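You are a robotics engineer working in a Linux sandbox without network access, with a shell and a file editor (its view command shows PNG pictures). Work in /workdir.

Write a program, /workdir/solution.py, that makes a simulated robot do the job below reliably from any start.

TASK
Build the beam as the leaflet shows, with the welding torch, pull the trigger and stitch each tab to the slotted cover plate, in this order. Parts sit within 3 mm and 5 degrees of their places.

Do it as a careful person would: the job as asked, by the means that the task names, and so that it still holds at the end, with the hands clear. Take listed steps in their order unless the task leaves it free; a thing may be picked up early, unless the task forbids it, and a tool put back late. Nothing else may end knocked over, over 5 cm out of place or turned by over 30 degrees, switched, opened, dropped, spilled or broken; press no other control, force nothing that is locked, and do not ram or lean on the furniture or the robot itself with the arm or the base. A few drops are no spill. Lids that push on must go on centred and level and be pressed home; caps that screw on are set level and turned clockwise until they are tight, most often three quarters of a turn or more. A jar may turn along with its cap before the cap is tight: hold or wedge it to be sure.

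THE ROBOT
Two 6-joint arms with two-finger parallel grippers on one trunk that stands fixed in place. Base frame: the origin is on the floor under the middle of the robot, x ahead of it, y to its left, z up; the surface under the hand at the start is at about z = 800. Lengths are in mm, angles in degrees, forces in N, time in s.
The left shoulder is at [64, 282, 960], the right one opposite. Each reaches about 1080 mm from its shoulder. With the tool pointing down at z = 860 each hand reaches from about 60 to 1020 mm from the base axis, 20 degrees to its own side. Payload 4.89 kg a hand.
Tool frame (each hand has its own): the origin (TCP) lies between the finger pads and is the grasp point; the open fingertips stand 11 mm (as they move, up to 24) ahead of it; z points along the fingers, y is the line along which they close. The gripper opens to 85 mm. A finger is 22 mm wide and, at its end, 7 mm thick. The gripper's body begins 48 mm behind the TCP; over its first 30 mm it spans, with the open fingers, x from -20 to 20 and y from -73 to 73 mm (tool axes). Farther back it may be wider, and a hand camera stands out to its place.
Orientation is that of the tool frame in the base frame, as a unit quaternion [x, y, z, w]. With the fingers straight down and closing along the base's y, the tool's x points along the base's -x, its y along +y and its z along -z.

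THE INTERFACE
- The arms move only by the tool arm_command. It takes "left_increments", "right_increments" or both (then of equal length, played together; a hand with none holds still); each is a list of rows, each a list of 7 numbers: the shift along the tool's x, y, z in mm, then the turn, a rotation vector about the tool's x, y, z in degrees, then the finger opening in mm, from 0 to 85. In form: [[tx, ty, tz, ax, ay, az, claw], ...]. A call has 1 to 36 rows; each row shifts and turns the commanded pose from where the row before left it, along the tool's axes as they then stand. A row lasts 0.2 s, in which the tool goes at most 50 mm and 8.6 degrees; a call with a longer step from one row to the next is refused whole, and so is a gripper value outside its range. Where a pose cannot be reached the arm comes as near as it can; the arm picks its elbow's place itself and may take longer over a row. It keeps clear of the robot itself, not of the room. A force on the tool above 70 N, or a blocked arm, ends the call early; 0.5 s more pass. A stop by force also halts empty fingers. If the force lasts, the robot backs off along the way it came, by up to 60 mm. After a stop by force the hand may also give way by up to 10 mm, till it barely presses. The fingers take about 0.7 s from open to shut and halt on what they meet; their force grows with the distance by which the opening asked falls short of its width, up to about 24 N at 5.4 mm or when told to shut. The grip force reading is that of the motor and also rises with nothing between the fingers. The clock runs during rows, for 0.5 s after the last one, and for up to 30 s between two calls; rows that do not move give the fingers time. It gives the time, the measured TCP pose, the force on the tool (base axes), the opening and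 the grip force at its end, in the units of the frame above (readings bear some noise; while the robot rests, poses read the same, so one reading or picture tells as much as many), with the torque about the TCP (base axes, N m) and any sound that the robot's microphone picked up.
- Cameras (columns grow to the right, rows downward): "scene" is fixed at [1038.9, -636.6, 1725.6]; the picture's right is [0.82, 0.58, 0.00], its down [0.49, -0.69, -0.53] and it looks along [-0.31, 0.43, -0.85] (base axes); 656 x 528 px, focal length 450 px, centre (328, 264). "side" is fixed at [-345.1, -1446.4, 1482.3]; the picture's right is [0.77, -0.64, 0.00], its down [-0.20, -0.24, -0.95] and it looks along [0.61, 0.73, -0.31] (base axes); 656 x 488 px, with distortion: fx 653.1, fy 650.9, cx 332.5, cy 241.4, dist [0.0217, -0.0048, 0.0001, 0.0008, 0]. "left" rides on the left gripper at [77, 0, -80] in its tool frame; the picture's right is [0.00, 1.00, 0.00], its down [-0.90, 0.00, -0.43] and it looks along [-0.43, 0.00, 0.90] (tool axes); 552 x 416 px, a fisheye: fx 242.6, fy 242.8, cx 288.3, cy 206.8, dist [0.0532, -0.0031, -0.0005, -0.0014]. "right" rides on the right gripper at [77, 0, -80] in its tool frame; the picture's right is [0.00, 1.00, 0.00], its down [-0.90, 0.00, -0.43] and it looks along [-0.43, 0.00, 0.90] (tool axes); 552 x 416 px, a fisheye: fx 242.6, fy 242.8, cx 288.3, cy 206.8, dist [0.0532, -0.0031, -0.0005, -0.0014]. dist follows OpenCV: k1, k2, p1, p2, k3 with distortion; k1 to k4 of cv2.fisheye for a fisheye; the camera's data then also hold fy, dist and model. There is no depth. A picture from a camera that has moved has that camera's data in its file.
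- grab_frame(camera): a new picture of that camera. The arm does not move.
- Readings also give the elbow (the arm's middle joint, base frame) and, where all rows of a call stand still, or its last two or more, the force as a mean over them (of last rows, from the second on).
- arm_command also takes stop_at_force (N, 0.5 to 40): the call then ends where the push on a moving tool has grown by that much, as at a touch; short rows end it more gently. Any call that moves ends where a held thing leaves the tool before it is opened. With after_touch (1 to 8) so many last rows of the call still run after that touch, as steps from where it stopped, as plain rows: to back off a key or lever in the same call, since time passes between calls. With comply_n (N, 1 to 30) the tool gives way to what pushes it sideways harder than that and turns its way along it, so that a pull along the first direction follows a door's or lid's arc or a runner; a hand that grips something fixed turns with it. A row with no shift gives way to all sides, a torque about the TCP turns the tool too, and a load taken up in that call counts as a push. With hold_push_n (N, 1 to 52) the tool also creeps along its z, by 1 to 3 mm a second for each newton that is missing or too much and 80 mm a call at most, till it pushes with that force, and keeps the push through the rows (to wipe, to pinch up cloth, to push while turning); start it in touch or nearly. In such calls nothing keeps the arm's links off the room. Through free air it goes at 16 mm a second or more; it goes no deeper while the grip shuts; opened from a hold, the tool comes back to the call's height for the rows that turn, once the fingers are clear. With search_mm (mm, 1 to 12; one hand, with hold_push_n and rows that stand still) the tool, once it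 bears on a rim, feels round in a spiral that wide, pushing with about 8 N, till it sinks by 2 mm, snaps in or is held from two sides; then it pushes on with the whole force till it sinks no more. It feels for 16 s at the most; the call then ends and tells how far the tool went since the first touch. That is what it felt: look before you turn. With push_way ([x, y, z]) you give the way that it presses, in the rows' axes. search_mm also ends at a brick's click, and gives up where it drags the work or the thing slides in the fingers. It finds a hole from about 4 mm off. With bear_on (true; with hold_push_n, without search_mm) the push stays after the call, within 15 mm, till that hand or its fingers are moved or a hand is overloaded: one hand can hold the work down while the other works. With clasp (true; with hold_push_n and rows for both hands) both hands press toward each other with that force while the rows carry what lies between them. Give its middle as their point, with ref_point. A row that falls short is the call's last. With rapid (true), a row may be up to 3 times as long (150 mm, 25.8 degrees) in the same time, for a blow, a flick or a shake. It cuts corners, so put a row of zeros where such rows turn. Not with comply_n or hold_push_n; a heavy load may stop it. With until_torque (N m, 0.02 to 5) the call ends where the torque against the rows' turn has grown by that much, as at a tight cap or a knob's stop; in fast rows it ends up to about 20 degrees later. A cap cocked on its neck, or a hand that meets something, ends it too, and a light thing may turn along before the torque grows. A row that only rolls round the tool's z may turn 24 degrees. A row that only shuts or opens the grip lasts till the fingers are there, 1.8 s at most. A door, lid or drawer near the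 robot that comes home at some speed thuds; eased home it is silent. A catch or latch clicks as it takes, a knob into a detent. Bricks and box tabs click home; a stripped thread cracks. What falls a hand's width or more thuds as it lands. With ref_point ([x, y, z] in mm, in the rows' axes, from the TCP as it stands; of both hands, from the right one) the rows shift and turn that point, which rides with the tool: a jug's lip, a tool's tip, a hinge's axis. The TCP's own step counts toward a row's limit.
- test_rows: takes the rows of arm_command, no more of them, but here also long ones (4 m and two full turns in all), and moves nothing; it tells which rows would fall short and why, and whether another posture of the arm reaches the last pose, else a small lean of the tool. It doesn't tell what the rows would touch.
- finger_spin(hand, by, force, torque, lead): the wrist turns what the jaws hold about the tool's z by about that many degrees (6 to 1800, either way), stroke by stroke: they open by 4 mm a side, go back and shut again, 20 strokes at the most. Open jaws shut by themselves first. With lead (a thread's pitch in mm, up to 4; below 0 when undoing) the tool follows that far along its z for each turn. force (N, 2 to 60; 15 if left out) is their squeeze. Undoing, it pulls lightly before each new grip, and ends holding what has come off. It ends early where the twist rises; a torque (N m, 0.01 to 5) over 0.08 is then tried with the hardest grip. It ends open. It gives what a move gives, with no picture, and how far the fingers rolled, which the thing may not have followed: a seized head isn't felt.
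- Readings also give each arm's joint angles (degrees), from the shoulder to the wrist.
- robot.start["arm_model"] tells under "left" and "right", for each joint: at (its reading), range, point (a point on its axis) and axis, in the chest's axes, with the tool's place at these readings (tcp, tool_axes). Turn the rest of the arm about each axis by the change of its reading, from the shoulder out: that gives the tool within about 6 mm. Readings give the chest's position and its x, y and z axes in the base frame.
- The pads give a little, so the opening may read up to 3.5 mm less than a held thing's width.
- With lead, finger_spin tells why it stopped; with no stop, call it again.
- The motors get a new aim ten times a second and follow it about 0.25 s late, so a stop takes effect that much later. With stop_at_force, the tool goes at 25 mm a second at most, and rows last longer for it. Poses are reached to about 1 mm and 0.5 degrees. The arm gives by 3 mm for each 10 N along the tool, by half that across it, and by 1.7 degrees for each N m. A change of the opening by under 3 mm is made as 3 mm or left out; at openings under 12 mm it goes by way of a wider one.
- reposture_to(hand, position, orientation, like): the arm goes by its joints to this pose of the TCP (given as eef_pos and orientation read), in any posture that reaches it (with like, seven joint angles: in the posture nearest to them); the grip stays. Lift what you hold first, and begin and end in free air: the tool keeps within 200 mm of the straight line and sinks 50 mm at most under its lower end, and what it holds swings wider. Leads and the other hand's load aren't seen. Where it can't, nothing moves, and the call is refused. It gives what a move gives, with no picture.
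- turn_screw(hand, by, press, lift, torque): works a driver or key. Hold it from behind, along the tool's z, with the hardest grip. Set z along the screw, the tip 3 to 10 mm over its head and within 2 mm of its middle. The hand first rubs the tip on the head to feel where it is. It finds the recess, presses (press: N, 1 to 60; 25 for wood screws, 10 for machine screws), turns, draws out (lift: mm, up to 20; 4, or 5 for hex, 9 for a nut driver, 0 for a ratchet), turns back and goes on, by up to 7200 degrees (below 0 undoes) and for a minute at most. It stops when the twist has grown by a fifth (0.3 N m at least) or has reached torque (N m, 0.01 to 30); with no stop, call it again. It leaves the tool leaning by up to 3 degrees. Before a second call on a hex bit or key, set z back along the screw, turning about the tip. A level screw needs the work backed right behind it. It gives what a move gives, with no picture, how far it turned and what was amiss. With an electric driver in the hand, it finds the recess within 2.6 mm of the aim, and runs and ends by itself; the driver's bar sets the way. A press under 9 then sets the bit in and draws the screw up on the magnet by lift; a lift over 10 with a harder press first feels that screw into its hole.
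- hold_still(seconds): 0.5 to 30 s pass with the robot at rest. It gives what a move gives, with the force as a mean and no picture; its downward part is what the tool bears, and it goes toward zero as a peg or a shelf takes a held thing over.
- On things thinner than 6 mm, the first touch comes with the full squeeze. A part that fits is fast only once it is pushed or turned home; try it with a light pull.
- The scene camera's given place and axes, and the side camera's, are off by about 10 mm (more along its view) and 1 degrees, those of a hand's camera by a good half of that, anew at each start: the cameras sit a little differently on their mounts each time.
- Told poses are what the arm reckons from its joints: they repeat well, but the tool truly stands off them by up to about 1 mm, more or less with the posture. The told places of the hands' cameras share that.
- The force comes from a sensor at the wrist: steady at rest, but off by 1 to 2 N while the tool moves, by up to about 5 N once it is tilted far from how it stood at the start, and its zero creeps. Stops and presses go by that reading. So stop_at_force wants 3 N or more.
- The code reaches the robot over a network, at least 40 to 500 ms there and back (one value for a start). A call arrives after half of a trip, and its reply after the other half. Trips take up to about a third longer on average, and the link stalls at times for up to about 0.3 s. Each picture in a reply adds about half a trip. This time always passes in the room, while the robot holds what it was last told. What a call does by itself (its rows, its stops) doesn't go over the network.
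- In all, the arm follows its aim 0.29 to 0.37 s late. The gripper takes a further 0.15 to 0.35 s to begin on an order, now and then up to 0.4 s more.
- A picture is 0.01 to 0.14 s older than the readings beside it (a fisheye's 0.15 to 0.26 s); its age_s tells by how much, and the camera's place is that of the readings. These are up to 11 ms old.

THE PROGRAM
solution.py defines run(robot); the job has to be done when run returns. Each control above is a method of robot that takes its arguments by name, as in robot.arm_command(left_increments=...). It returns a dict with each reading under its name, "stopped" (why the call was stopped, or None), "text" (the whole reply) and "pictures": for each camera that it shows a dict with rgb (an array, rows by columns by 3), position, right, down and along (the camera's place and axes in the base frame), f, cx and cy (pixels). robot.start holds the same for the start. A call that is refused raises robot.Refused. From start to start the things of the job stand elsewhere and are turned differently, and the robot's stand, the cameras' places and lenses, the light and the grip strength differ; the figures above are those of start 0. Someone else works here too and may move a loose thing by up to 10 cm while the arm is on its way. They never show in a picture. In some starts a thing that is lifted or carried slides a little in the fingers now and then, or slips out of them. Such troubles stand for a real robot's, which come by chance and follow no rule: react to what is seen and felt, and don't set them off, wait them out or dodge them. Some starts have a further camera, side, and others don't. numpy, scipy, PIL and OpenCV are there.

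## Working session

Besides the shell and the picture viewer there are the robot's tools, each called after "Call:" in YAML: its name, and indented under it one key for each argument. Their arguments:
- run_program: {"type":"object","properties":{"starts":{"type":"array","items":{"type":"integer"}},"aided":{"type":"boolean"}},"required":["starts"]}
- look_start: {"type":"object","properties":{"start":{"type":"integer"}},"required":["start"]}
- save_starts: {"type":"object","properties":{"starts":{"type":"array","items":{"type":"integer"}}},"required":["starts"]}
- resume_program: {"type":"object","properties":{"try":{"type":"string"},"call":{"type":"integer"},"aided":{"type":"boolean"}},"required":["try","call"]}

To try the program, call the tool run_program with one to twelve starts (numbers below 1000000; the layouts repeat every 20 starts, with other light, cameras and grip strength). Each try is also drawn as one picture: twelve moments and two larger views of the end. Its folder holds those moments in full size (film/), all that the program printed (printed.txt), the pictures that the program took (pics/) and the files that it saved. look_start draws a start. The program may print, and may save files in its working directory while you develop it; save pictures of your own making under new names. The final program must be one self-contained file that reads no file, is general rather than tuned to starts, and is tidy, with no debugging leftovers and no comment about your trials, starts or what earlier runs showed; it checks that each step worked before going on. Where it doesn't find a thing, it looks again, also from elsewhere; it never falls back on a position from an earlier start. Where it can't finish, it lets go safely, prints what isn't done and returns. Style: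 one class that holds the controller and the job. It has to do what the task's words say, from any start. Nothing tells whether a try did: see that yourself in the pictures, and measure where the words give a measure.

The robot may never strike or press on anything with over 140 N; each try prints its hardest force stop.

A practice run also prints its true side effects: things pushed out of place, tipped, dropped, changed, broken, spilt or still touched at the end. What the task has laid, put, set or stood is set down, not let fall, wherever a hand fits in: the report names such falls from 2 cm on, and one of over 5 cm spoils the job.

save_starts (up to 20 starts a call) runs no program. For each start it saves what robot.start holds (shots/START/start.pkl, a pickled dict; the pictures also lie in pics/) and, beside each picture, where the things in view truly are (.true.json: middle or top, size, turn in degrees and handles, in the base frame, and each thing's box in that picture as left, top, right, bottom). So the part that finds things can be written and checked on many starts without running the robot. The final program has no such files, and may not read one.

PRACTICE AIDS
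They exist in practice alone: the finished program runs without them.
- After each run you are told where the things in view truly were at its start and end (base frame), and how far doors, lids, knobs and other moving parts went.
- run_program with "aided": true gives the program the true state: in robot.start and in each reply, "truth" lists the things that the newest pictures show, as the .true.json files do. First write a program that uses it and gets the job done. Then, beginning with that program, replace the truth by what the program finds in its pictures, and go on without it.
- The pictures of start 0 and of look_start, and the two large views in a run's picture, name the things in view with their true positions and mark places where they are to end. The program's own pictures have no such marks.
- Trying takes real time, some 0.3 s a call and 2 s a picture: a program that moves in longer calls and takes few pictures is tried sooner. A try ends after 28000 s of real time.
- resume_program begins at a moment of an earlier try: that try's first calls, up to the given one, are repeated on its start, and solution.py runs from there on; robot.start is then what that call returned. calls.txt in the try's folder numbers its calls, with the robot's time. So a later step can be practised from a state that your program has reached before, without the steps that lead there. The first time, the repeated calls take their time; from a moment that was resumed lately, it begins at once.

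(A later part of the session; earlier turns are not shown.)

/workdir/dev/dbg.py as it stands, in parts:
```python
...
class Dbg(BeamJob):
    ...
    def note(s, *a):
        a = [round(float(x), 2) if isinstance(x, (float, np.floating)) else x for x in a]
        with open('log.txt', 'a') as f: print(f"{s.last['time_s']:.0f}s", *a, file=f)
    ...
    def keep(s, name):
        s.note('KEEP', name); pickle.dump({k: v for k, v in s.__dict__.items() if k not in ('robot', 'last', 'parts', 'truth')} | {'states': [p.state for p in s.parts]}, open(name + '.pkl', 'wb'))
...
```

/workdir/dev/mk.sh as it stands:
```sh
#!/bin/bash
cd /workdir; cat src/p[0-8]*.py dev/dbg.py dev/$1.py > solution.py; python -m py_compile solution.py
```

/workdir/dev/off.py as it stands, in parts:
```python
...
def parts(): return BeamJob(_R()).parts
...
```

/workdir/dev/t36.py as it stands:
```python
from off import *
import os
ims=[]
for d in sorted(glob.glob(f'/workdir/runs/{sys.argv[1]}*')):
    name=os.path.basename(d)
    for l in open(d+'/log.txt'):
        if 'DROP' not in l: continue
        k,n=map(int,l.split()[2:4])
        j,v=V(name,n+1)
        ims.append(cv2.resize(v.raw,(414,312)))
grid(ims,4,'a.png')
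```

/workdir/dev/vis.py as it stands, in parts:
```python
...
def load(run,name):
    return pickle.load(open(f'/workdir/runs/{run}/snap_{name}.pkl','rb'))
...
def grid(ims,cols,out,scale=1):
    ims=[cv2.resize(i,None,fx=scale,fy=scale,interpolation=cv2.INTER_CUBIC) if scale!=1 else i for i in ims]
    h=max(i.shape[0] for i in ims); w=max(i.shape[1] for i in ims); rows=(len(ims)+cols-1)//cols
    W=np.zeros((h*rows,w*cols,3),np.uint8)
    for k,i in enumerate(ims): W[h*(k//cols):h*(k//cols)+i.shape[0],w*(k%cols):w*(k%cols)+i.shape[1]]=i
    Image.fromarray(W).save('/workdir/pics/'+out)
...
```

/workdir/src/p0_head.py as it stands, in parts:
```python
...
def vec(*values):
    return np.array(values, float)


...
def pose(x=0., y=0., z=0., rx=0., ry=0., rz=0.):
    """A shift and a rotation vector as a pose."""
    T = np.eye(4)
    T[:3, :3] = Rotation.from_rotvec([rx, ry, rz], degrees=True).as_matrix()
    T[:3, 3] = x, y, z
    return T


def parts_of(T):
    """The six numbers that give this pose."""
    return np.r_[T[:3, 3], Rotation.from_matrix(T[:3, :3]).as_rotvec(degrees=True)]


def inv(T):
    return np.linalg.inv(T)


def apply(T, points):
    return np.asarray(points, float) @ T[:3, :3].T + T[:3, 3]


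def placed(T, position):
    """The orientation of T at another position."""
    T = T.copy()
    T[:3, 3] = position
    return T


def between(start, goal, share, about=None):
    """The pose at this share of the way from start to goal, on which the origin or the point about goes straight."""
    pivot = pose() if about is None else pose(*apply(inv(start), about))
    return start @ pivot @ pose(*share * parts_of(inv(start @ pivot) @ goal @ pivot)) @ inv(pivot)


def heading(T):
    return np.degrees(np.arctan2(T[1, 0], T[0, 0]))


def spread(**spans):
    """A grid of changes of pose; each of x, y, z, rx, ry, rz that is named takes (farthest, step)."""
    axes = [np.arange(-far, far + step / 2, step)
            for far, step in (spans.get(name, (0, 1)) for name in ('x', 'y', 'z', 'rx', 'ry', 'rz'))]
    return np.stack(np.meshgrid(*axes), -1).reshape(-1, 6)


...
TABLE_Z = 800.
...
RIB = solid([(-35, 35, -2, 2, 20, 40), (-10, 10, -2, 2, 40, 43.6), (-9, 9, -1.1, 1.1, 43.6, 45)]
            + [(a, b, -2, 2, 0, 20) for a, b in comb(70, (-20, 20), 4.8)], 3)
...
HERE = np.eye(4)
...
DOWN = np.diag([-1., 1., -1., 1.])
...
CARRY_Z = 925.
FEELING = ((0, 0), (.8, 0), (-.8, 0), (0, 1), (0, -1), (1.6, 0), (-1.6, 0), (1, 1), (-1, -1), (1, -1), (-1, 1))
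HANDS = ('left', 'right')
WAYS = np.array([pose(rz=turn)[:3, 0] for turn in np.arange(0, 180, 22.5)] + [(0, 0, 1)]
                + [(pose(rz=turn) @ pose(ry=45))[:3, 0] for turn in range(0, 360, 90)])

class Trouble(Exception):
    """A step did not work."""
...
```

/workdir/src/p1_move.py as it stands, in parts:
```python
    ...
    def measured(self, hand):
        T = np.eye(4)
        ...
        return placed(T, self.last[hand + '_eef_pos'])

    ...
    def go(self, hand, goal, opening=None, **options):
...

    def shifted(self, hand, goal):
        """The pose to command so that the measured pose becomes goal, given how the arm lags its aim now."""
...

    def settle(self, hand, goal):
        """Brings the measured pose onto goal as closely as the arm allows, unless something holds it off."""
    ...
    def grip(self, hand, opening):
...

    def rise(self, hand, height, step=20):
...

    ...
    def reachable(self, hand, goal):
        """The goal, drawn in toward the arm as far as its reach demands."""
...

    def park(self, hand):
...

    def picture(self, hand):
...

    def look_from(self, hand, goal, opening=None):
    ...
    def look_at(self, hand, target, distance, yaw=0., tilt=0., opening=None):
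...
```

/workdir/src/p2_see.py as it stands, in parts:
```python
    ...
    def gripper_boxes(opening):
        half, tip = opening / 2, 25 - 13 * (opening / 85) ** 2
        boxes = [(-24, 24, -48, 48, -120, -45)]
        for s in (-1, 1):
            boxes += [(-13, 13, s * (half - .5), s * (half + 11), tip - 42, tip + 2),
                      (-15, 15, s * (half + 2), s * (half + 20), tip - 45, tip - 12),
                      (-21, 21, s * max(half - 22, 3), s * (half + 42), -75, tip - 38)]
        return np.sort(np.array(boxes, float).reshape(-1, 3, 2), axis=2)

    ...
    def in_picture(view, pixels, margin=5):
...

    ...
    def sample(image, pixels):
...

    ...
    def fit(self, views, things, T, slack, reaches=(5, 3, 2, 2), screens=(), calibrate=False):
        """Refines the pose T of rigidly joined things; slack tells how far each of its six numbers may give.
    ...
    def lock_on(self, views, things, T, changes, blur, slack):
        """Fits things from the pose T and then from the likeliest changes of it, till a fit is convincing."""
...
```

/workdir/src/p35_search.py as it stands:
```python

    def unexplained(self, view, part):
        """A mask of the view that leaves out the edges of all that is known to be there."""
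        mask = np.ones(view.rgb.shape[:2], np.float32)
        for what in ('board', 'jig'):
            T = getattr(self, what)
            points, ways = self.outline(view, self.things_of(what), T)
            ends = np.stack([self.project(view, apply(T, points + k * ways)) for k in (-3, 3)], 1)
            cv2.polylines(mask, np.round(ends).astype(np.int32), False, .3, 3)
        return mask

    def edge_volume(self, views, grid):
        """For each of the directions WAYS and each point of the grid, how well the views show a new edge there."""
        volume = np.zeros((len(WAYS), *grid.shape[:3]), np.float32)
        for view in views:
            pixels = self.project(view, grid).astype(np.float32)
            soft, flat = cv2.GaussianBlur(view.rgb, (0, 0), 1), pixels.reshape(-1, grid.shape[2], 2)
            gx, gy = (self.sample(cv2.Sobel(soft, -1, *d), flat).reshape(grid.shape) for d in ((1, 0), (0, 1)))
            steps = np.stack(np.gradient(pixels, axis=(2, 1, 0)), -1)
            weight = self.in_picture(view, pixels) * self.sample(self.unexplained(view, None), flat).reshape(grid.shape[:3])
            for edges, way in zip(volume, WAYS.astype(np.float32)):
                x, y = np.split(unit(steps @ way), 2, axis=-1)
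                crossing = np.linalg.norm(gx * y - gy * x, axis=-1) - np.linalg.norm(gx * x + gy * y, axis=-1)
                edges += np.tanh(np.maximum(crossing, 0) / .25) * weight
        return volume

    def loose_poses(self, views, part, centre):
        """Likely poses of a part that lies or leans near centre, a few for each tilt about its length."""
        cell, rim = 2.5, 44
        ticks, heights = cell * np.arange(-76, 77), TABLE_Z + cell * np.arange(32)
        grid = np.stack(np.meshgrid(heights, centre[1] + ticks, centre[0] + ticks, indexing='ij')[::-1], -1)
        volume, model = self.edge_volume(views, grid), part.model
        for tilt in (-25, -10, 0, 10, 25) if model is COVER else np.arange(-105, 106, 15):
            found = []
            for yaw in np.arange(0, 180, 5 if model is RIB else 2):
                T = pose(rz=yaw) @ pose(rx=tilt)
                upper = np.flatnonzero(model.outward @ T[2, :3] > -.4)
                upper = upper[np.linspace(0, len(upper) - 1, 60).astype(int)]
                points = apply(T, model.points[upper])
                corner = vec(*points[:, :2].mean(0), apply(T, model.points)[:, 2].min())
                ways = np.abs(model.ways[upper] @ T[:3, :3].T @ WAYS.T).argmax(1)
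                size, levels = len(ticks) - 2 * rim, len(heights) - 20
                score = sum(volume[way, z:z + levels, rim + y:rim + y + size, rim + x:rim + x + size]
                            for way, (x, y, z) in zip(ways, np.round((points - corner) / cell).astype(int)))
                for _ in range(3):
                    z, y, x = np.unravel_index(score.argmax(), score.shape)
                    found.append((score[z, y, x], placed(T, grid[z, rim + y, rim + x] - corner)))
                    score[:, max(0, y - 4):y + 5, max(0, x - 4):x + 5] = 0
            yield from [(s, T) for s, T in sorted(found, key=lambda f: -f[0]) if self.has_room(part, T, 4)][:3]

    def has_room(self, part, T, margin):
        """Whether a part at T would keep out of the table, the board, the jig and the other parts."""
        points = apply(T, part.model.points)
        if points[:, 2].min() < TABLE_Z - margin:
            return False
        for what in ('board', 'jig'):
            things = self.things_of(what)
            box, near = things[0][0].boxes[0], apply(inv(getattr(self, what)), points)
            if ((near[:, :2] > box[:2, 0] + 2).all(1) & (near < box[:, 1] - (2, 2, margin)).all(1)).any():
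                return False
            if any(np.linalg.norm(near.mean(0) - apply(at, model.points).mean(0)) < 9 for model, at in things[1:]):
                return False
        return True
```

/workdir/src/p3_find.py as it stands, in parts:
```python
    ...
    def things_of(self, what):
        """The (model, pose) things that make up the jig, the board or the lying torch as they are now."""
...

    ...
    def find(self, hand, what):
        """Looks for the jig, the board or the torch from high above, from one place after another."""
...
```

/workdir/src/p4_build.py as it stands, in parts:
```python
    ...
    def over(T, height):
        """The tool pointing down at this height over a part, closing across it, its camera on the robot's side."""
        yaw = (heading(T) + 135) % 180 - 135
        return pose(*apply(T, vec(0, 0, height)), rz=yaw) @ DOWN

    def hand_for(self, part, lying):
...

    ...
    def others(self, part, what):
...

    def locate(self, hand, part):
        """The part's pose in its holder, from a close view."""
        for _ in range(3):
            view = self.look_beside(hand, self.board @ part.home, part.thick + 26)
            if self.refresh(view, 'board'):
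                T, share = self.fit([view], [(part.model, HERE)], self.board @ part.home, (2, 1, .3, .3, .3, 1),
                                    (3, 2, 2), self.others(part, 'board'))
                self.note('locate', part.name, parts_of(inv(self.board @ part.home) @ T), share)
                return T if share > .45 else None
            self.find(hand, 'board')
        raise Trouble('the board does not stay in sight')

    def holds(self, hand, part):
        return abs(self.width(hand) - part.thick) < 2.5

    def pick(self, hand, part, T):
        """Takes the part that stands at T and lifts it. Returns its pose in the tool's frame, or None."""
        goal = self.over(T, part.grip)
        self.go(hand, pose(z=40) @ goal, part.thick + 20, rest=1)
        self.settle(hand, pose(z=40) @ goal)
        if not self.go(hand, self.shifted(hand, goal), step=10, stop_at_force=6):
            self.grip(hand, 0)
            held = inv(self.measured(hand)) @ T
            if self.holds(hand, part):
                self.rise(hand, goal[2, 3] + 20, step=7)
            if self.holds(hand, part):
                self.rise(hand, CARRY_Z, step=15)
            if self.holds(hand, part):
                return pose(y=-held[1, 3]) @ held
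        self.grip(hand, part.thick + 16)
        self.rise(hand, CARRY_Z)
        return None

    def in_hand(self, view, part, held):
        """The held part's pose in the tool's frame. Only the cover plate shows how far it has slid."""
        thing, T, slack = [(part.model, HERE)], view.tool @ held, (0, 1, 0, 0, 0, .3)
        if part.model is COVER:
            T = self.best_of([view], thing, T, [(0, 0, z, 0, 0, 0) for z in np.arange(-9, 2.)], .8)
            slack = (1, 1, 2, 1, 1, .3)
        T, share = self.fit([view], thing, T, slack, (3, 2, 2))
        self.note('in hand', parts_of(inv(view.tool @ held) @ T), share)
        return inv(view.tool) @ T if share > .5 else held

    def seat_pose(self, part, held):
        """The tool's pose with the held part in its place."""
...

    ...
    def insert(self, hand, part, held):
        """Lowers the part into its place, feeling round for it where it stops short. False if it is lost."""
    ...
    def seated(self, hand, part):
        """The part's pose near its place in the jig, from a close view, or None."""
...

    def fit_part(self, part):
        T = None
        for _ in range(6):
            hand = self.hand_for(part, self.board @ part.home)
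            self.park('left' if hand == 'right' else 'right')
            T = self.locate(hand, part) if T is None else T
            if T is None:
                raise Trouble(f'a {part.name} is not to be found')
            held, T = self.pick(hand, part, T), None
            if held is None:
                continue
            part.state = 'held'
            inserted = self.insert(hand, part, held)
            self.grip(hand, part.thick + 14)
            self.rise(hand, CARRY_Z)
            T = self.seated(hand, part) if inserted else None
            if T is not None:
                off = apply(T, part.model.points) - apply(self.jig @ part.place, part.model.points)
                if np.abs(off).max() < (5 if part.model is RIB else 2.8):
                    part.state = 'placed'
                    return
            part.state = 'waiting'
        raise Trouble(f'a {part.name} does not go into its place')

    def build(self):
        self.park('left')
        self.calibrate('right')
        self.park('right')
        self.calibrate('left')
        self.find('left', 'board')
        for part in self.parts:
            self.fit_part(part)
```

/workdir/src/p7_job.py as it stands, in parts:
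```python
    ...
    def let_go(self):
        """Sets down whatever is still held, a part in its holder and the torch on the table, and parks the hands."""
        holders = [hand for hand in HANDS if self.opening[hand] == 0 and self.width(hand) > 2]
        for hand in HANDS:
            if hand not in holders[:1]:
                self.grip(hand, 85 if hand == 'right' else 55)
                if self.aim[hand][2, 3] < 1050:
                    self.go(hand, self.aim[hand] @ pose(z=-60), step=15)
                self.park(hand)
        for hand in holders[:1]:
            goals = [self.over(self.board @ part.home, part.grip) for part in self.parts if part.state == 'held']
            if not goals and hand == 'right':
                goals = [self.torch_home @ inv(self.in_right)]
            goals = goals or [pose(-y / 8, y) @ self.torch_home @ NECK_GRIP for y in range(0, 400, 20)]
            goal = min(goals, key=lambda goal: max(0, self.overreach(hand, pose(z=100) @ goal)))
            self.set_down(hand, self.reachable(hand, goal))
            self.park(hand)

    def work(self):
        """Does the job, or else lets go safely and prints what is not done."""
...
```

```bash
cd /workdir; python - <<'E'
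import re
p='src/p35_search.py'
s=open(p).read()
s=s.replace('''    def unexplained(self, view, part):
        """A mask of the view that leaves out the edges of all that is known to be there."""
        mask = np.ones(view.rgb.shape[:2], np.float32)
''','''    def unexplained(self, view):
        """A weight for each pixel that is low on the edges of all that is known to be there."""
        weight = np.ones(view.rgb.shape[:2], np.float32)
''').replace('''cv2.polylines(mask, np.round(ends).astype(np.int32), False, .3, 3)
        return mask''','''cv2.polylines(weight, np.round(ends).astype(np.int32), False, .3, 3)
        return weight''').replace('''            weight = self.in_picture(view, pixels) * self.sample(self.unexplained(view, None), flat).reshape(grid.shape[:3])
''','''            weight = self.sample(self.unexplained(view), flat).reshape(grid.shape[:3]) * self.in_picture(view, pixels)
''').replace("np.arange(32)","np.arange(44)").replace("yield from [(s, T) for s, T in","yield from [T for _, T in")
i=s.index('    def has_room')
s=s[:i]+'''    def has_room(self, part, T, margin):
        """Whether a part at T would keep out of the table, the board, the jig and the other parts."""
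        points = apply(T, part.model.points)
        for what in ('board', 'jig'):
            (base, _), *others = self.things_of(what)
            near = apply(inv(getattr(self, what)), points)
            boxes = base.boxes[:1] if T[2, 2] > .8 else base.boxes
            if ((near[:, None] > boxes[..., 0] + (2, 2, -50)) & (near[:, None] < boxes[..., 1] - margin)).all(2).any():
                return False
            if any(np.linalg.norm(near.mean(0) - apply(at, model.points).mean(0)) < 9 for model, at in others):
                return False
        return points[:, 2].min() > TABLE_Z - margin

    def look_round(self, hand, centre, distance):
        return [self.look_at(hand, centre, distance, yaw, 0, 85) for yaw in (10, -50, -110)]

    def search(self, hand, part):
        """The pose of a part that is not where it should be: looks under the hand, at its holder and all round."""
        here, home, place = (T[:2, 3] for T in (self.measured(hand), self.board @ part.home, self.jig @ part.place))
        thing, screens = [(part.model, HERE)], self.others(part, 'board') + self.others(part, 'jig')
        self.rise(hand, 960)
        for centre in (here, home, place, *(here + 120 * pose(rz=turn)[:2, 0] for turn in range(0, 360, 60))):
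            views = self.look_round(hand, vec(*centre, TABLE_Z + 20), 230)
            fits = [self.fit(views, thing, T, (5, 5, 5, 8, 4, 4), (6, 4, 3, 2, 2), screens)
                    for T in self.loose_poses(views, part, centre)]
            T, share = max([fit for fit in fits if self.has_room(part, fit[0], 2)], key=lambda fit: fit[1],
                           default=(None, 0))
            self.note('search', centre, share)
            if share > .6:
                views += self.look_round(hand, apply(T, part.model.points).mean(0), 185)
                T, share = self.fit(views, thing, T, (5, 5, 5, 8, 4, 4), (4, 3, 2, 2), screens)
                self.note('  closer', parts_of(inv(self.board @ part.home) @ T), share)
                if share > .7:
                    return T
        raise Trouble(f'a {part.name} is not to be found')
'''
open(p,'w').write(s)

p='src/p4_build.py'
s=open(p).read()
s=s.replace('''        """The tool pointing down at this height over a part, closing across it, its camera on the robot's side."""
        yaw = (heading(T) + 135) % 180 - 135
        return pose(*apply(T, vec(0, 0, height)), rz=yaw) @ DOWN
''','''        """The tool pointing at a part from this height, closing across it, its camera on the robot's side."""
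        return T @ pose(z=height, rz=0 if -135 <= heading(T) < 45 else 180) @ DOWN
''')
s=s.replace("return T if share > .45 else None\n            self.find(hand, 'board')","return T if share > .55 else None\n            self.find(hand, 'board')")
a=s.index('    def holds'); b=s.index('    def in_hand')
s=s[:a]+'''    def holds(self, hand, width):
        return abs(self.width(hand) - width) < 2.5

    def grasp(self, hand, goal, width):
        """Grips something of this width at goal, or just short of it if the fingertips touch down there."""
        opening = min(width + 20, 82)
        self.go(hand, goal @ pose(z=-40), opening, rest=1)
        self.settle(hand, goal @ pose(z=-40))
        if self.go(hand, self.shifted(hand, goal), step=10, stop_at_force=6):
            self.note('touch', parts_of(inv(goal) @ self.measured(hand)), self.last[hand + '_force'])
            if np.linalg.norm((goal - self.measured(hand))[:3, 3]) > 7:
                return False
            self.go(hand, self.measured(hand) @ pose(z=fingertips(opening) - fingertips(width)), rest=1)
        self.grip(hand, 0)
        self.note('grasp', self.width(hand), self.last[hand + '_force'])
        return self.holds(hand, width)

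    def pick(self, hand, T, goal, width):
        """Grips the part that is at T and lifts it. Returns its pose in the tool's frame, or None."""
        if self.grasp(hand, goal, width):
            held = inv(self.measured(hand)) @ T
            self.rise(hand, self.aim[hand][2, 3] + 20, step=7)
            if self.holds(hand, width):
                self.rise(hand, CARRY_Z, step=15)
            if self.holds(hand, width):
                return held
        self.release(hand, width)
        return None

    def release(self, hand, width):
        self.grip(hand, min(85, width + 14))
        self.rise(hand, CARRY_Z)

    def turn_up(self, part, T):
        """Picks a fallen part up by its edges, turns it upright and passes it to the right hand.

        Returns its pose in the right tool's frame, or None.
        """
        T = T if T[2, 1] > 0 else T @ pose(rz=180)
        width, along, height, roll = (70, 0, 16, -90) if part.model is RIB else (40, 25, 20, 0)
        goal = T @ pose(along, fingertips(width) - 8, height, rx=90) @ pose(rz=roll)
        unwound, stage = pose(600, 60, 1000, rz=-25) @ DOWN, pose(600, 0, 990, rz=65)
        self.park('right')
        self.go('left', self.reachable('left', placed(unwound, [*goal[:2, 3], 970])))
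        self.go('left', self.reachable('left', goal @ pose(z=-120)))
        held = self.pick('left', T, goal, width)
        if held is None:
            return None
        for goal in (placed(self.aim['left'], [*goal[:2, 3], 980]), unwound, stage @ inv(held)):
            self.go('left', goal, step=20, turn=6)
            if not self.holds('left', width):
                return None
        stage, thing = stage @ pose(-along), [(part.model, pose(along))]
        views = [self.look_from('right', self.over(stage, 130), part.thick + 20), self.picture('left')]
        T = self.lock_on(views, thing, stage, spread(x=(4, 2), y=(4, 2), z=(4, 2), rx=(16, 4)), 1.5, (3, 3, 3, 6, 3, 3))
        T, share = self.fit(views, thing, T, (3, 3, 3, 6, 3, 3), (3, 2, 2))
        self.note('stage', parts_of(inv(stage) @ T), share)
        if share < .55 or not self.grasp('right', self.over(T, part.grip), part.thick):
            raise Trouble(f'a {part.name} could not be passed on')
        held = inv(self.measured('right')) @ T @ pose(along)
        self.grip('left', min(85, width + 20))
        self.go('left', self.aim['left'] @ pose(z=-90), step=20)
        self.park('left')
        return held

'''+s[b:]
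s=s.replace('self.holds(hand, part)','self.holds(hand, part.thick)')
a=s.index('    def fit_part'); b=s.index('    def build')
s=s[:a]+'''    def in_place(self, part, T):
        points = apply(inv(self.jig @ part.place) @ T, part.model.points)
        return np.abs(np.abs(points) - np.abs(part.model.points)).max() < (5 if part.model is RIB else 2.8)

    def fit_part(self, part):
        """Takes the part from its holder to its place, and from wherever it ends up if that does not work."""
        hand = self.hand_for(part, self.board @ part.home)
        self.park(OTHER[hand])
        T = self.locate(hand, part)
        for _ in range(7):
            T = self.search(hand, part) if T is None else T
            if self.in_place(part, T):
                part.state = 'placed'
                return
            part.state = 'loose'
            if T[2, 2] > .75:
                hand = self.hand_for(part, T)
                self.park(OTHER[hand])
                held = self.pick(hand, T, self.over(T, part.grip), part.thick)
            else:
                held = self.turn_up(part, T)
                hand = 'left' if held is None else 'right'
            T = None
            if held is not None:
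                inserted = self.insert(hand, part, pose(y=-held[1, 3]) @ held)
                self.release(hand, part.thick)
                T = self.seated(hand, part) if inserted else None
        raise Trouble(f'a {part.name} does not go into its place')

'''+s[b:]
open(p,'w').write(s)

p='src/p0_head.py'
s=open(p).read()
s=s.replace("HANDS = ('left', 'right')\n","HANDS = ('left', 'right')\nOTHER = {'left': 'right', 'right': 'left'}\n")
s=s.replace('''def spread(**spans):''','''def fingertips(opening):
    """How far the fingertips stand ahead of the TCP."""
    return 24 - 13 * (opening / 85) ** 2


def spread(**spans):''')
open(p,'w').write(s)
p='src/p2_see.py'
s=open(p).read()
s=s.replace("opening / 2, 25 - 13 * (opening / 85) ** 2","opening / 2, fingertips(opening) + 1")
open(p,'w').write(s)
p='src/p7_job.py'
s=open(p).read()
s=s.replace("part.state == 'held'","part.state == 'loose'")
open(p,'w').write(s)
E
grep -h "locate" runs/06[34]*/log.txt runs/058*/log.txt | grep -v " pic " | awk '{print $NF}' | sort -n | head -12 | tr '\n' ' '; grep -n "" runs/064_start34/calls.txt | sed -n 140,152p | cut -c1-150; tail -12 runs/064_start34/log.txt; ls runs/064_start34/*.pkl | tail -3
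```

```text
0.25 0.38 0.69 0.75 0.75 0.75 0.76 0.77 0.77 0.77 0.77 0.78 140:140 280.4 s arm_command
141:141 283.1 s arm_command
142:142 285.9 s arm_command
143:143 287.6 s arm_command
144:144 289.5 s arm_command
145:145 291.3 s arm_command
146:146 291.7 s grab_frame
147:147 294.6 s arm_command
148:148 296.9 s arm_command
149:149 297.3 s grab_frame
150:150 300.4 s arm_command
151:151 302.5 s arm_command
152:152 306.1 s arm_command
271s pic 28 left locate look_beside look_from
271s refresh board [ 0.   -0.17  0.02] 0.87
271s locate rib [ 0.    0.17  0.01  0.01  0.01 -0.19] 0.86
291s MOVE stopped in row 4 (left hand): the held thing left the tool; the commanded pose is now the measured one [] ['insert', 'line_up', 'look_from', 'go']
291s pic 29 left insert line_up look_from
297s pic 30 left locate look_beside look_from
297s refresh board [ 0.27 -0.03  0.  ] 0.75
297s locate rib [ 0.14  0.51 -0.01 -0.03 -0.    0.  ] 0.25
308s KEEP end
313s pic 31 left survey look_at look_from
316s pic 32 left survey look_at look_from
321s pic 33 left <module> run survey
runs/064_start34/v031.pkl
runs/064_start34/v032.pkl
runs/064_start34/v033.pkl
```

```bash
cd /workdir; python - <<'E'
p='src/p4_build.py'
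s=open(p).read()
s=s.replace('''        T = self.locate(hand, part)
        for _ in range(7):''','''        T, part.state = self.locate(hand, part), 'loose'
        for _ in range(7):''').replace('''                return
            part.state = 'loose'
''','''                return
''')
a=s.index("        stage, thing = stage @ pose(-along)"); b=s.index('    def in_hand')
s=s[:a]+'''        stage, thing = stage @ pose(-along), [(part.model, pose(along))]
        for _ in range(3):
            views = [self.look_from('right', self.over(stage, 130), part.thick + 20), self.picture('left')]
            if not self.holds('left', width):
                return None
            T = self.lock_on(views, thing, stage, spread(x=(4, 2), y=(4, 2), z=(4, 2), rx=(16, 4)), 1.5, (4,) * 6)
            T, share = self.fit(views, thing, T, (4,) * 6, (3, 2, 2))
            self.note('stage', parts_of(inv(stage) @ T), share)
            if share > .55 and self.grasp('right', self.over(T, part.grip), part.thick):
                self.grip('left', min(85, width + 20))
                self.go('left', self.aim['left'] @ pose(z=-90), step=20)
                self.park('left')
                return inv(self.measured('right')) @ T @ pose(along)
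            self.grip('right', part.thick + 20)
        raise Trouble(f'a {part.name} could not be passed on')

'''+s[b:]
open(p,'w').write(s)
E
cat > dev/r20.py <<'E'
def run(robot):
    j = Dbg(robot)
    d = pickle.load(open('/workdir/runs/RUN/end.pkl', 'rb'))
    j.mount, j.jig, j.board = d['mount'], d['jig'], d['board']
    for p, st in zip(j.parts, d['states']): p.state = st
    part = next(p for p in j.parts if p.state != 'placed'); part.state = 'waiting'
    j.grip('left', 30)
    try:
        j.fit_part(part)
        print('placed')
    except Trouble as t: print(t)
E
sed 's/RUN/064_start34/' dev/r20.py > dev/tmp.py; dev/mk.sh tmp
```

```text
(no output)
```

Call:
resume_program:
  try: "064_start34"
  call: 147

```text
start 34: the program ran to its end; ended at 439 s after 57 calls; force stops 0; side effects: none; picture: runs/066_start34/film.png
truly, at the start (base frame, mm): long notched rail middle [665.0, 247.0, 829.0], turned 0.0 degrees; long notched rail middle [665.0, 207.0, 829.0], turned 0.0 degrees; short cross rib middle [584.0, 137.0, 831.0], turned -90.0 degrees; short cross rib middle [638.0, 137.0, 831.0], turned -90.0 degrees; short cross rib middle [692.0, 137.0, 831.0], turned -90.0 degrees; short cross rib middle [746.0, 137.0, 831.0], turned -90.0 degrees; slotted cover plate middle [665.0, 41.0, 827.0], turned 0.0 degrees; welding torch middle [795.0, -291.0, 814.0], turned -144.0 degrees; steel test coupon middle [600.0, -335.0, 803.0], turned -86.0 degrees; beam parts board middle [665.0, 135.0, 812.0], turned -90.0 degrees; beam jig middle [635.0, -135.0, 813.0], turned -90.0 degrees; welding magnet middle [605.0, 326.0, 808.0], turned 10.0 degrees; trigger mode dial middle [780.0, 445.0, 1068.0], turned to 0.0 degrees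 (shut 0.0, open 70.0); steel test coupon middle [686.0, -356.0, 803.0], turned -82.0 degrees; gas nozzle middle [770.0, -117.0, 813.0], turned -144.0 degrees; magnetic earth clamp middle [595.0, 465.0, 831.0], turned -90.0 degrees
truly, at the end (base frame, mm): long notched rail middle [616.0, -137.0, 832.0], turned -90.0 degrees; long notched rail middle [656.0, -138.0, 832.0], turned -90.0 degrees; short cross rib middle [636.0, -212.0, 834.0], turned 0.0 degrees; short cross rib middle [636.0, -163.0, 834.0], turned 0.0 degrees; short cross rib middle [692.0, 137.0, 831.0], turned -90.0 degrees; short cross rib middle [746.0, 137.0, 831.0], turned -90.0 degrees; slotted cover plate middle [665.0, 41.0, 827.0], turned 0.0 degrees; welding torch middle [795.0, -291.0, 814.0], turned -144.0 degrees; beam jig middle [635.0, -137.0, 813.0], turned -90.0 degrees; steel test coupon middle [600.0, -335.0, 803.0], turned -86.0 degrees; gas nozzle middle [770.0, -117.0, 813.0], turned -144.0 degrees; steel test coupon middle [686.0, -356.0, 803.0], turned -82.0 degrees; torch trigger middle [811.0, -368.0, 815.0], slid to -0.0 (shut 0.0, open 4.0); magnetic earth clamp middle [595.0, 465.0, 831.0], turned -90.0 degrees; welding magnet middle [605.0, 326.0, 808.0], turned 10.0 degrees; flat steel plate middle [930.0, -287.0, 803.0], turned -82.0 degrees
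truly, parts that move: trigger mode dial turns from 0 (shut) to 70 (open) degrees: 0 at the start, 0 to 0 on the way, 0 at the end; gas test button slides from 0 (shut) to 4 (open) mm: -0 at the start, -0 to -0 on the way, -0 at the end; torch trigger slides from 0 (shut) to 4 (open) mm: -0 at the start, -0 to -0 on the way, -0 at the end
placed
```

```bash
cd /workdir; cat runs/066_start34/log.txt | cut -c1-220 | grep -v " pic "
```

```text
301s refresh board [-0.24  0.15 -0.08] 0.76
301s locate rib [ 0.1   0.47 -0.01 -0.03 -0.    0.05] 0.31
315s search [603.4 136.7] 0.83
349s   closer [-13.06  -1.79  12.68  90.86   4.95   4.51] 0.83
370s grasp 70.0 [-3.2, 6.8, 13.8]
386s stage [ 1.74 -0.04  1.06  9.17  0.41  1.56] 0.82
404s grasp 3.9 [0.5, 0.2, 0.1]
417s in hand [ 0.   -0.19 -0.    0.    0.   -0.07] 0.82
417s refresh jig [-0.28 -0.1  -0.08] 0.84
420s in hand [ 0.    0.03 -0.   -0.   -0.   -0.05] 0.8
420s refresh jig [-0.19  0.07  0.02] 0.83
432s insert (0, 0) 1.2 [-0.4   0.04 -1.17  0.04 -0.17 -0.22] [0.3, 0.4, 0.3]
438s refresh jig [ 0.17  0.19 -0.13] 0.82
438s seated [-1.24 -0.15 -0.38 -0.44  0.12  0.1 ] 0.88
```

View /workdir/runs/066_start34/film.png

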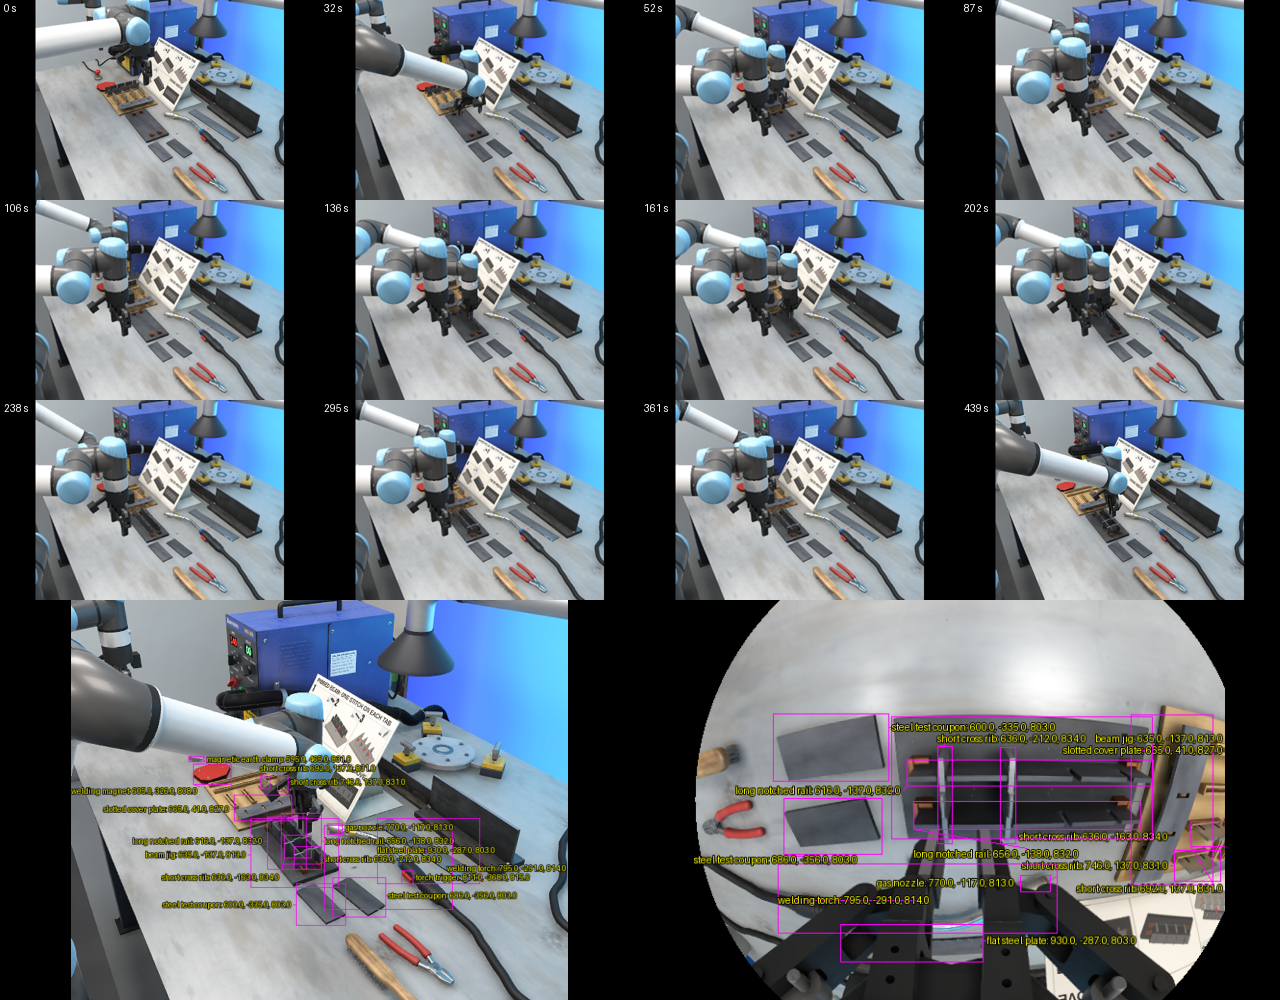

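```bash
cd /workdir; python - <<'E'
p='src/p35_search.py'
s=open(p).read()
a=s.index("        for centre in (here, home")
b=s.index("            T, share = max([fit")
s=s[:a]+'''        for spot, aside in ((here, 0), (home, 0), (place, 0), (here, 120)):
            views = self.look_round(hand, vec(*spot, TABLE_Z + 20), 230)
            centres = np.unique([spot + aside * pose(rz=turn)[:2, 0] for turn in range(0, 360, 60)], axis=0)
            fits = [self.fit(views, thing, T, (5, 5, 5, 8, 4, 4), (6, 4, 3, 2, 2), screens)
                    for centre in centres for T in self.loose_poses(views, part, centre)]
'''+s[b:]
s=s.replace("self.note('search', centre, share)","self.note('search', spot, share, T is not None and parts_of(inv(self.board @ part.home) @ T))")
open(p,'w').write(s)
E
cat > dev/d2.py <<'E'
class Drop(Dbg):
    def insert(s, hand, part, held):
        k = next(i for i, p in enumerate(s.parts) if p is part)
        if k in s.todo:
            s.todo.remove(k)
            a, g = s.aim[hand], s.seat_pose(part, held)
            share = s.rng.uniform(0, 1) ** 1.3
            s.note('DROP', k, s.count + 1, share)
            s.go(hand, between(a, placed(g, [*g[:2, 3], CARRY_Z]), share), step=45)
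            s.go(hand, between(a, placed(g, [*g[:2, 3], CARRY_Z]), min(1, share + .15)), part.thick + 10, step=5)
            s.grip(hand, 0)
        return Dbg.insert(s, hand, part, held)
def run(robot):
    j = Drop(robot)
    j.rng = rng = np.random.default_rng(int(robot.start['left_eef_pos'][0] * 10 + robot.start['pictures']['scene']['rgb'][:9, :9].sum()))
    j.todo = [rng.integers(2), 2 + rng.integers(4), 6]
    try: j.build(); print('built')
    except Trouble as t: print(t)
    j.keep('end')
E
dev/mk.sh d2
```

```text
(no output)
```

Call:
run_program:
  starts: [41,42,44,40]

```text
start 41: the program ran to its end; ended at 664 s after 292 calls; force stops 0; side effects: none; picture: runs/067_start41/film.png
truly, at the start (base frame, mm): long notched rail middle [615.0, 297.0, 829.0], turned 0.0 degrees; long notched rail middle [615.0, 257.0, 829.0], turned 0.0 degrees; short cross rib middle [534.0, 187.0, 831.0], turned -90.0 degrees; short cross rib middle [588.0, 187.0, 831.0], turned -90.0 degrees; short cross rib middle [642.0, 187.0, 831.0], turned -90.0 degrees; short cross rib middle [696.0, 187.0, 831.0], turned -90.0 degrees; slotted cover plate middle [615.0, 91.0, 827.0], turned 0.0 degrees; welding torch middle [745.0, -241.0, 814.0], turned -144.0 degrees; beam jig middle [585.0, -85.0, 813.0], turned -90.0 degrees; trigger mode dial middle [730.0, 495.0, 1068.0], turned to 0.0 degrees (shut 0.0, open 70.0); gas nozzle middle [720.0, -67.0, 813.0], turned -144.0 degrees; welding magnet middle [555.0, 376.0, 808.0], turned 10.0 degrees; steel test coupon middle [550.0, -285.0, 803.0], turned -86.0 degrees; magnetic earth clamp middle [545.0, 515.0, 831.0], turned -90.0 degrees; gas test button middle [733.0, 562.0, 985.0], slid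 to -0.0 (shut 0.0, open 4.0); steel test coupon middle [713.0, -313.0, 803.0], turned -113.0 degrees
truly, at the end (base frame, mm): long notched rail middle [565.0, -85.0, 832.0], turned -90.0 degrees; long notched rail middle [605.0, -85.0, 832.0], turned -90.0 degrees; short cross rib middle [586.0, -160.0, 834.0], turned 0.0 degrees; short cross rib middle [585.0, -110.0, 834.0], turned 0.0 degrees; short cross rib middle [586.0, -60.0, 834.0], turned 0.0 degrees; short cross rib middle [675.0, 151.0, 831.0], turned -73.0 degrees; slotted cover plate middle [615.0, 91.0, 827.0], turned 0.0 degrees; welding torch middle [745.0, -241.0, 814.0], turned -144.0 degrees; gas nozzle middle [720.0, -67.0, 813.0], turned -144.0 degrees; steel test coupon middle [713.0, -313.0, 803.0], turned -113.0 degrees; beam jig middle [585.0, -85.0, 813.0], turned -90.0 degrees; torch trigger middle [761.0, -318.0, 815.0], slid to -0.0 (shut 0.0, open 4.0); steel test coupon middle [550.0, -285.0, 803.0], turned -86.0 degrees; flat steel plate middle [897.0, -254.0, 803.0], turned -95.0 degrees; wire brush middle [545.0, -550.0, 820.0], turned 93.0 degrees; tall steel tee joint middle [1000.0, -254.0, 858.0], turned -90.0 degrees
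truly, parts that move: trigger mode dial turns from 0 (shut) to 70 (open) degrees: 0 at the start, 0 to 0 on the way, 0 at the end; gas test button slides from 0 (shut) to 4 (open) mm: -0 at the start, -0 to -0 on the way, -0 at the end; torch trigger slides from 0 (shut) to 4 (open) mm: -0 at the start, -0 to -0 on the way, -0 at the end
a rib is not to be found

start 42: the program ran to its end; ended at 429 s after 133 calls; force stops 0; side effects: none; picture: runs/067_start42/film.png
truly, at the start (base frame, mm): long notched rail middle [601.0, 245.0, 829.0], turned 1.0 degrees; long notched rail middle [602.0, 205.0, 829.0], turned 1.0 degrees; short cross rib middle [522.0, 134.0, 831.0], turned -89.0 degrees; short cross rib middle [576.0, 135.0, 831.0], turned -89.0 degrees; short cross rib middle [630.0, 135.0, 831.0], turned -89.0 degrees; short cross rib middle [684.0, 136.0, 831.0], turned -89.0 degrees; slotted cover plate middle [604.0, 39.0, 827.0], turned 1.0 degrees; welding torch middle [745.0, -291.0, 814.0], turned -144.0 degrees; trigger mode dial middle [730.0, 445.0, 1068.0], turned to 0.0 degrees (shut 0.0, open 70.0); steel test coupon middle [695.0, -348.0, 803.0], turned -95.0 degrees; welding magnet middle [555.0, 326.0, 808.0], turned 10.0 degrees; torch trigger middle [761.0, -368.0, 815.0], slid to -0.0 (shut 0.0, open 4.0); steel test coupon middle [550.0, -335.0, 803.0], turned -86.0 degrees; beam jig middle [585.0, -135.0, 813.0], turned -90.0 degrees; beam parts board middle [603.0, 133.0, 812.0], turned -89.0 degrees; gas nozzle middle [720.0, -117.0, 813.0], turned -144.0 degrees
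truly, at the end (base frame, mm): long notched rail middle [598.0, 150.0, 855.0], turned -30.0 degrees; long notched rail middle [605.0, -135.0, 832.0], turned -90.0 degrees; short cross rib middle [522.0, 134.0, 831.0], turned -89.0 degrees; short cross rib middle [576.0, 135.0, 831.0], turned -89.0 degrees; short cross rib middle [632.0, 135.0, 832.0], turned -89.0 degrees; short cross rib middle [684.0, 136.0, 831.0], turned -89.0 degrees; slotted cover plate middle [604.0, 39.0, 827.0], turned 1.0 degrees; welding torch middle [745.0, -291.0, 814.0], turned -144.0 degrees; beam parts board middle [603.0, 133.0, 812.0], turned -89.0 degrees; beam jig middle [585.0, -135.0, 813.0], turned -90.0 degrees; gas nozzle middle [720.0, -117.0, 813.0], turned -144.0 degrees; leaflet middle [865.0, 110.0, 933.0], turned -90.0 degrees; steel test coupon middle [550.0, -335.0, 803.0], turned -86.0 degrees; welding magnet middle [555.0, 326.0, 808.0], turned 10.0 degrees; wire brush middle [545.0, -600.0, 820.0], turned 93.0 degrees; pliers middle [632.0, -562.0, 808.0], turned -82.0 degrees
truly, parts that move: trigger mode dial turns from 0 (shut) to 70 (open) degrees: 0 at the start, 0 to 0 on the way, 0 at the end; torch trigger slides from 0 (shut) to 4 (open) mm: -0 at the start, -0 to -0 on the way, -0 at the end; gas test button slides from 0 (shut) to 4 (open) mm: -0 at the start, -0 to -0 on the way, -0 at the end
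a rail is not to be found

start 44: the program ran to its end; ended at 285 s after 97 calls; force stops 0; side effects: none; picture: runs/067_start44/film.png
truly, at the start (base frame, mm): long notched rail middle [715.0, 347.0, 829.0], turned 0.0 degrees; long notched rail middle [715.0, 307.0, 829.0], turned 0.0 degrees; short cross rib middle [634.0, 237.0, 831.0], turned -90.0 degrees; short cross rib middle [688.0, 237.0, 831.0], turned -90.0 degrees; short cross rib middle [742.0, 237.0, 831.0], turned -90.0 degrees; short cross rib middle [796.0, 237.0, 831.0], turned -90.0 degrees; slotted cover plate middle [715.0, 141.0, 827.0], turned 0.0 degrees; welding torch middle [845.0, -191.0, 814.0], turned -144.0 degrees; steel test coupon middle [650.0, -235.0, 803.0], turned -86.0 degrees; welding magnet middle [655.0, 426.0, 808.0], turned 10.0 degrees; beam jig middle [685.0, -35.0, 813.0], turned -90.0 degrees; steel test coupon middle [800.0, -244.0, 803.0], turned -88.0 degrees; beam parts board middle [715.0, 235.0, 812.0], turned -90.0 degrees; magnetic earth clamp middle [645.0, 565.0, 831.0], turned -90.0 degrees; gas nozzle middle [820.0, -17.0, 813.0], turned -144.0 degrees; torch trigger middle [861.0, -268.0, 815.0], slid to -0.0 (shut 0.0, open 4.0)
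truly, at the end (base frame, mm): long notched rail middle [717.0, 318.0, 821.0], turned -6.0 degrees; long notched rail middle [705.0, -35.0, 832.0], turned -90.0 degrees; short cross rib middle [634.0, 237.0, 831.0], turned -90.0 degrees; short cross rib middle [690.0, 236.0, 832.0], turned -90.0 degrees; short cross rib middle [744.0, 237.0, 832.0], turned -90.0 degrees; short cross rib middle [796.0, 237.0, 831.0], turned -90.0 degrees; slotted cover plate middle [715.0, 141.0, 827.0], turned 0.0 degrees; welding torch middle [845.0, -191.0, 814.0], turned -144.0 degrees; beam parts board middle [715.0, 235.0, 812.0], turned -90.0 degrees; welding magnet middle [655.0, 426.0, 808.0], turned 10.0 degrees; leaflet middle [965.0, 210.0, 933.0], turned -90.0 degrees; trigger mode dial middle [830.0, 545.0, 1068.0], turned to 0.0 degrees (shut 0.0, open 70.0); magnetic earth clamp middle [645.0, 565.0, 831.0], turned -90.0 degrees; gas test button middle [833.0, 612.0, 985.0], slid to -0.0 (shut 0.0, open 4.0); wire brush middle [645.0, -500.0, 820.0], turned 93.0 degrees; gas nozzle middle [820.0, -17.0, 813.0], turned -144.0 degrees
truly, parts that move: torch trigger slides from 0 (shut) to 4 (open) mm: -0 at the start, -0 to -0 on the way, -0 at the end; trigger mode dial turns from 0 (shut) to 70 (open) degrees: 0 at the start, 0 to 0 on the way, 0 at the end; gas test button slides from 0 (shut) to 4 (open) mm: -0 at the start, -0 to -0 on the way, -0 at the end; welder power switch turns from 0 (shut) to 90 (open) degrees: 90 at the start, 90 to 90 on the way, 90 at the end; current dial turns from 0 (shut) to 200 (open) degrees: 100 at the start, 100 to 100 on the way, 100 at the end
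a pose is out of reach

start 40: the program ran to its end; ended at 273 s after 86 calls; force stops 0; side effects: none; picture: runs/067_start40/film.png
truly, at the start (base frame, mm): long notched rail middle [665.0, 197.0, 829.0], turned 0.0 degrees; long notched rail middle [665.0, 157.0, 829.0], turned 0.0 degrees; short cross rib middle [584.0, 87.0, 831.0], turned -90.0 degrees; short cross rib middle [638.0, 87.0, 831.0], turned -90.0 degrees; short cross rib middle [692.0, 87.0, 831.0], turned -90.0 degrees; short cross rib middle [746.0, 87.0, 831.0], turned -90.0 degrees; slotted cover plate middle [665.0, -9.0, 827.0], turned 0.0 degrees; welding torch middle [795.0, -341.0, 814.0], turned -144.0 degrees; welding magnet middle [605.0, 276.0, 808.0], turned 10.0 degrees; beam parts board middle [665.0, 85.0, 812.0], turned -90.0 degrees; gas test button middle [782.0, 462.0, 985.0], slid to -0.0 (shut 0.0, open 4.0); magnetic earth clamp middle [595.0, 415.0, 831.0], turned -90.0 degrees; steel test coupon middle [600.0, -385.0, 803.0], turned -86.0 degrees; current dial middle [780.0, 515.0, 1068.0], turned to 100.0 degrees (shut 0.0, open 200.0); steel test coupon middle [682.0, -393.0, 803.0], turned -94.0 degrees; beam jig middle [635.0, -185.0, 813.0], turned -90.0 degrees
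truly, at the end (base frame, mm): long notched rail middle [665.0, 197.0, 829.0], turned 0.0 degrees; long notched rail middle [665.0, 58.0, 852.0], turned -35.0 degrees; short cross rib middle [584.0, 87.0, 831.0], turned -90.0 degrees; short cross rib middle [639.0, 87.0, 832.0], turned -90.0 degrees; short cross rib middle [692.0, 87.0, 831.0], turned -90.0 degrees; short cross rib middle [746.0, 87.0, 831.0], turned -90.0 degrees; slotted cover plate middle [665.0, -9.0, 827.0], turned 0.0 degrees; welding torch middle [795.0, -341.0, 814.0], turned -144.0 degrees; gas nozzle middle [770.0, -167.0, 813.0], turned -144.0 degrees; beam jig middle [635.0, -185.0, 813.0], turned -90.0 degrees; steel test coupon middle [682.0, -393.0, 803.0], turned -94.0 degrees; beam parts board middle [665.0, 85.0, 812.0], turned -90.0 degrees; leaflet middle [908.0, 62.0, 933.0], turned -91.0 degrees; steel test coupon middle [600.0, -385.0, 803.0], turned -86.0 degrees; flat steel plate middle [908.0, -329.0, 803.0], turned -88.0 degrees; torch trigger middle [811.0, -418.0, 815.0], slid to -0.0 (shut 0.0, open 4.0)
truly, parts that move: gas test button slides from 0 (shut) to 4 (open) mm: -0 at the start, -0 to -0 on the way, -0 at the end; current dial turns from 0 (shut) to 200 (open) degrees: 100 at the start, 100 to 100 on the way, 100 at the end; torch trigger slides from 0 (shut) to 4 (open) mm: -0 at the start, -0 to -0 on the way, -0 at the end; welder power switch turns from 0 (shut) to 90 (open) degrees: 90 at the start, 90 to 90 on the way, 90 at the end; trigger mode dial turns from 0 (shut) to 70 (open) degrees: 0 at the start, 0 to 0 on the way, 0 at the end
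a rail is not to be found
```

```bash
cd /workdir; for s in 41 42 44 40; do echo == $s; grep -A14 DROP runs/067_start$s/log.txt | grep -v " pic \|refresh\|in hand" | cut -c1-260; tail -3 runs/067_start$s/log.txt | cut -c1-250; done; cd dev; python t36.py 067
```

```text
== 41
82s DROP 0 16 0.19
105s search [605.6 -85.2] 0.41 [  90.19 -398.16   51.65  -38.71  -38.63   83.1 ]
145s search [615.39 257.22] 0.85 [-20.91 -60.95  44.13  28.68 105.24 106.1 ]
185s   closer [-20.91 -61.    43.96  28.73 105.14 106.22] 0.84
202s grasp 40.0 [0.1, 0.1, 0.0]
--
483s DROP 5 48 0.16
503s search [585.6 -10.3] 0.6 [-253.47  111.29   37.56   56.82  -57.09  -77.12]
537s search [696.13 187.38] 0.59 [-77.85 -71.02  -5.85 -31.53  -0.    -0.11]
572s search [585.7 -10. ] 0.63 [-253.33  111.12   37.78   56.95  -57.18  -77.67]
664s pic 66 left look_round look_at look_from
664s   closer [-382.82  -10.51   48.27  103.64   -4.25   -3.58] 0.13
664s KEEP end
== 42
218s DROP 1 26 0.28
246s search [ 564.9 -134.2] 0.45 [ -84.8  -454.47   -2.48  -12.88   -9.56   88.67]
288s search [601.59 244.65] 0.64 [ -4.08 -33.38  20.96 -42.     0.21  -0.04]
330s   closer [ -4.22 -34.06  21.34 -43.13   0.03  -0.08] 0.48
428s pic 44 left look_round look_at look_from
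428s   closer [ -16.41 -247.35    3.41  -77.94    0.08    0.19] 0.48
428s KEEP end
== 44
152s DROP 1 20 0.2
181s search [664.3 -34.9] 0.26 [  25.22 -438.73   15.57  -32.56  -34.69   90.21]
224s search [714.8  346.19] 0.72 [   3.2    -8.44   15.99   -6.33 -129.49  118.61]
268s   closer [   3.28   -8.28   12.85   -6.12 -123.93  124.33] 0.79
278s SHORT {'left': (array([741.43, 315.76, 954.95, 179.57,  -9.37,  -0.39]), array([741.1 , 314.7 , 956.  , 179.64,  11.34,  -0.36]), [-2.4, 29.4, 0.0, 80.3, 109.3, 89.9, -175.3])}
278s SHORT {'left': (array([741.43, 315.76, 954.95, 179.57,  -9.37,  -0.39]), array([741.1 , 314.7 , 956.  , 179.64,  11.34,  -0.36]), [-2.4, 29.4, 0.0, 80.3, 109.3, 89.9, -175.3])}
282s SHORT {'left': (array([741.11, 315.53, 874.9 , 179.57,  -9.37,  -0.4 ]), array([741.4 , 313.5 , 951.  , 179.57,  10.62,  -0.54]), [-2.4, 29.6, 0.0, 80.7, 109.9, 89.9, -175.6])}
284s KEEP end
== 40
81s DROP 0 16 0.3
103s search [ 654.1 -184.9] 0.35 [  89.2  -394.51   50.22  -37.91  -38.47   85.69]
143s search [664.2  155.99] 0.62 [ 95.72 -69.71  47.72 -33.58 -33.87  85.53]
183s   closer [ 94.94 -70.28  48.32 -34.   -33.15  85.17] 0.36
273s pic 34 left look_round look_at look_from
273s   closer [ 175.32 -414.33   38.44  -30.1   -30.21   87.77] 0.48
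273s KEEP end
```

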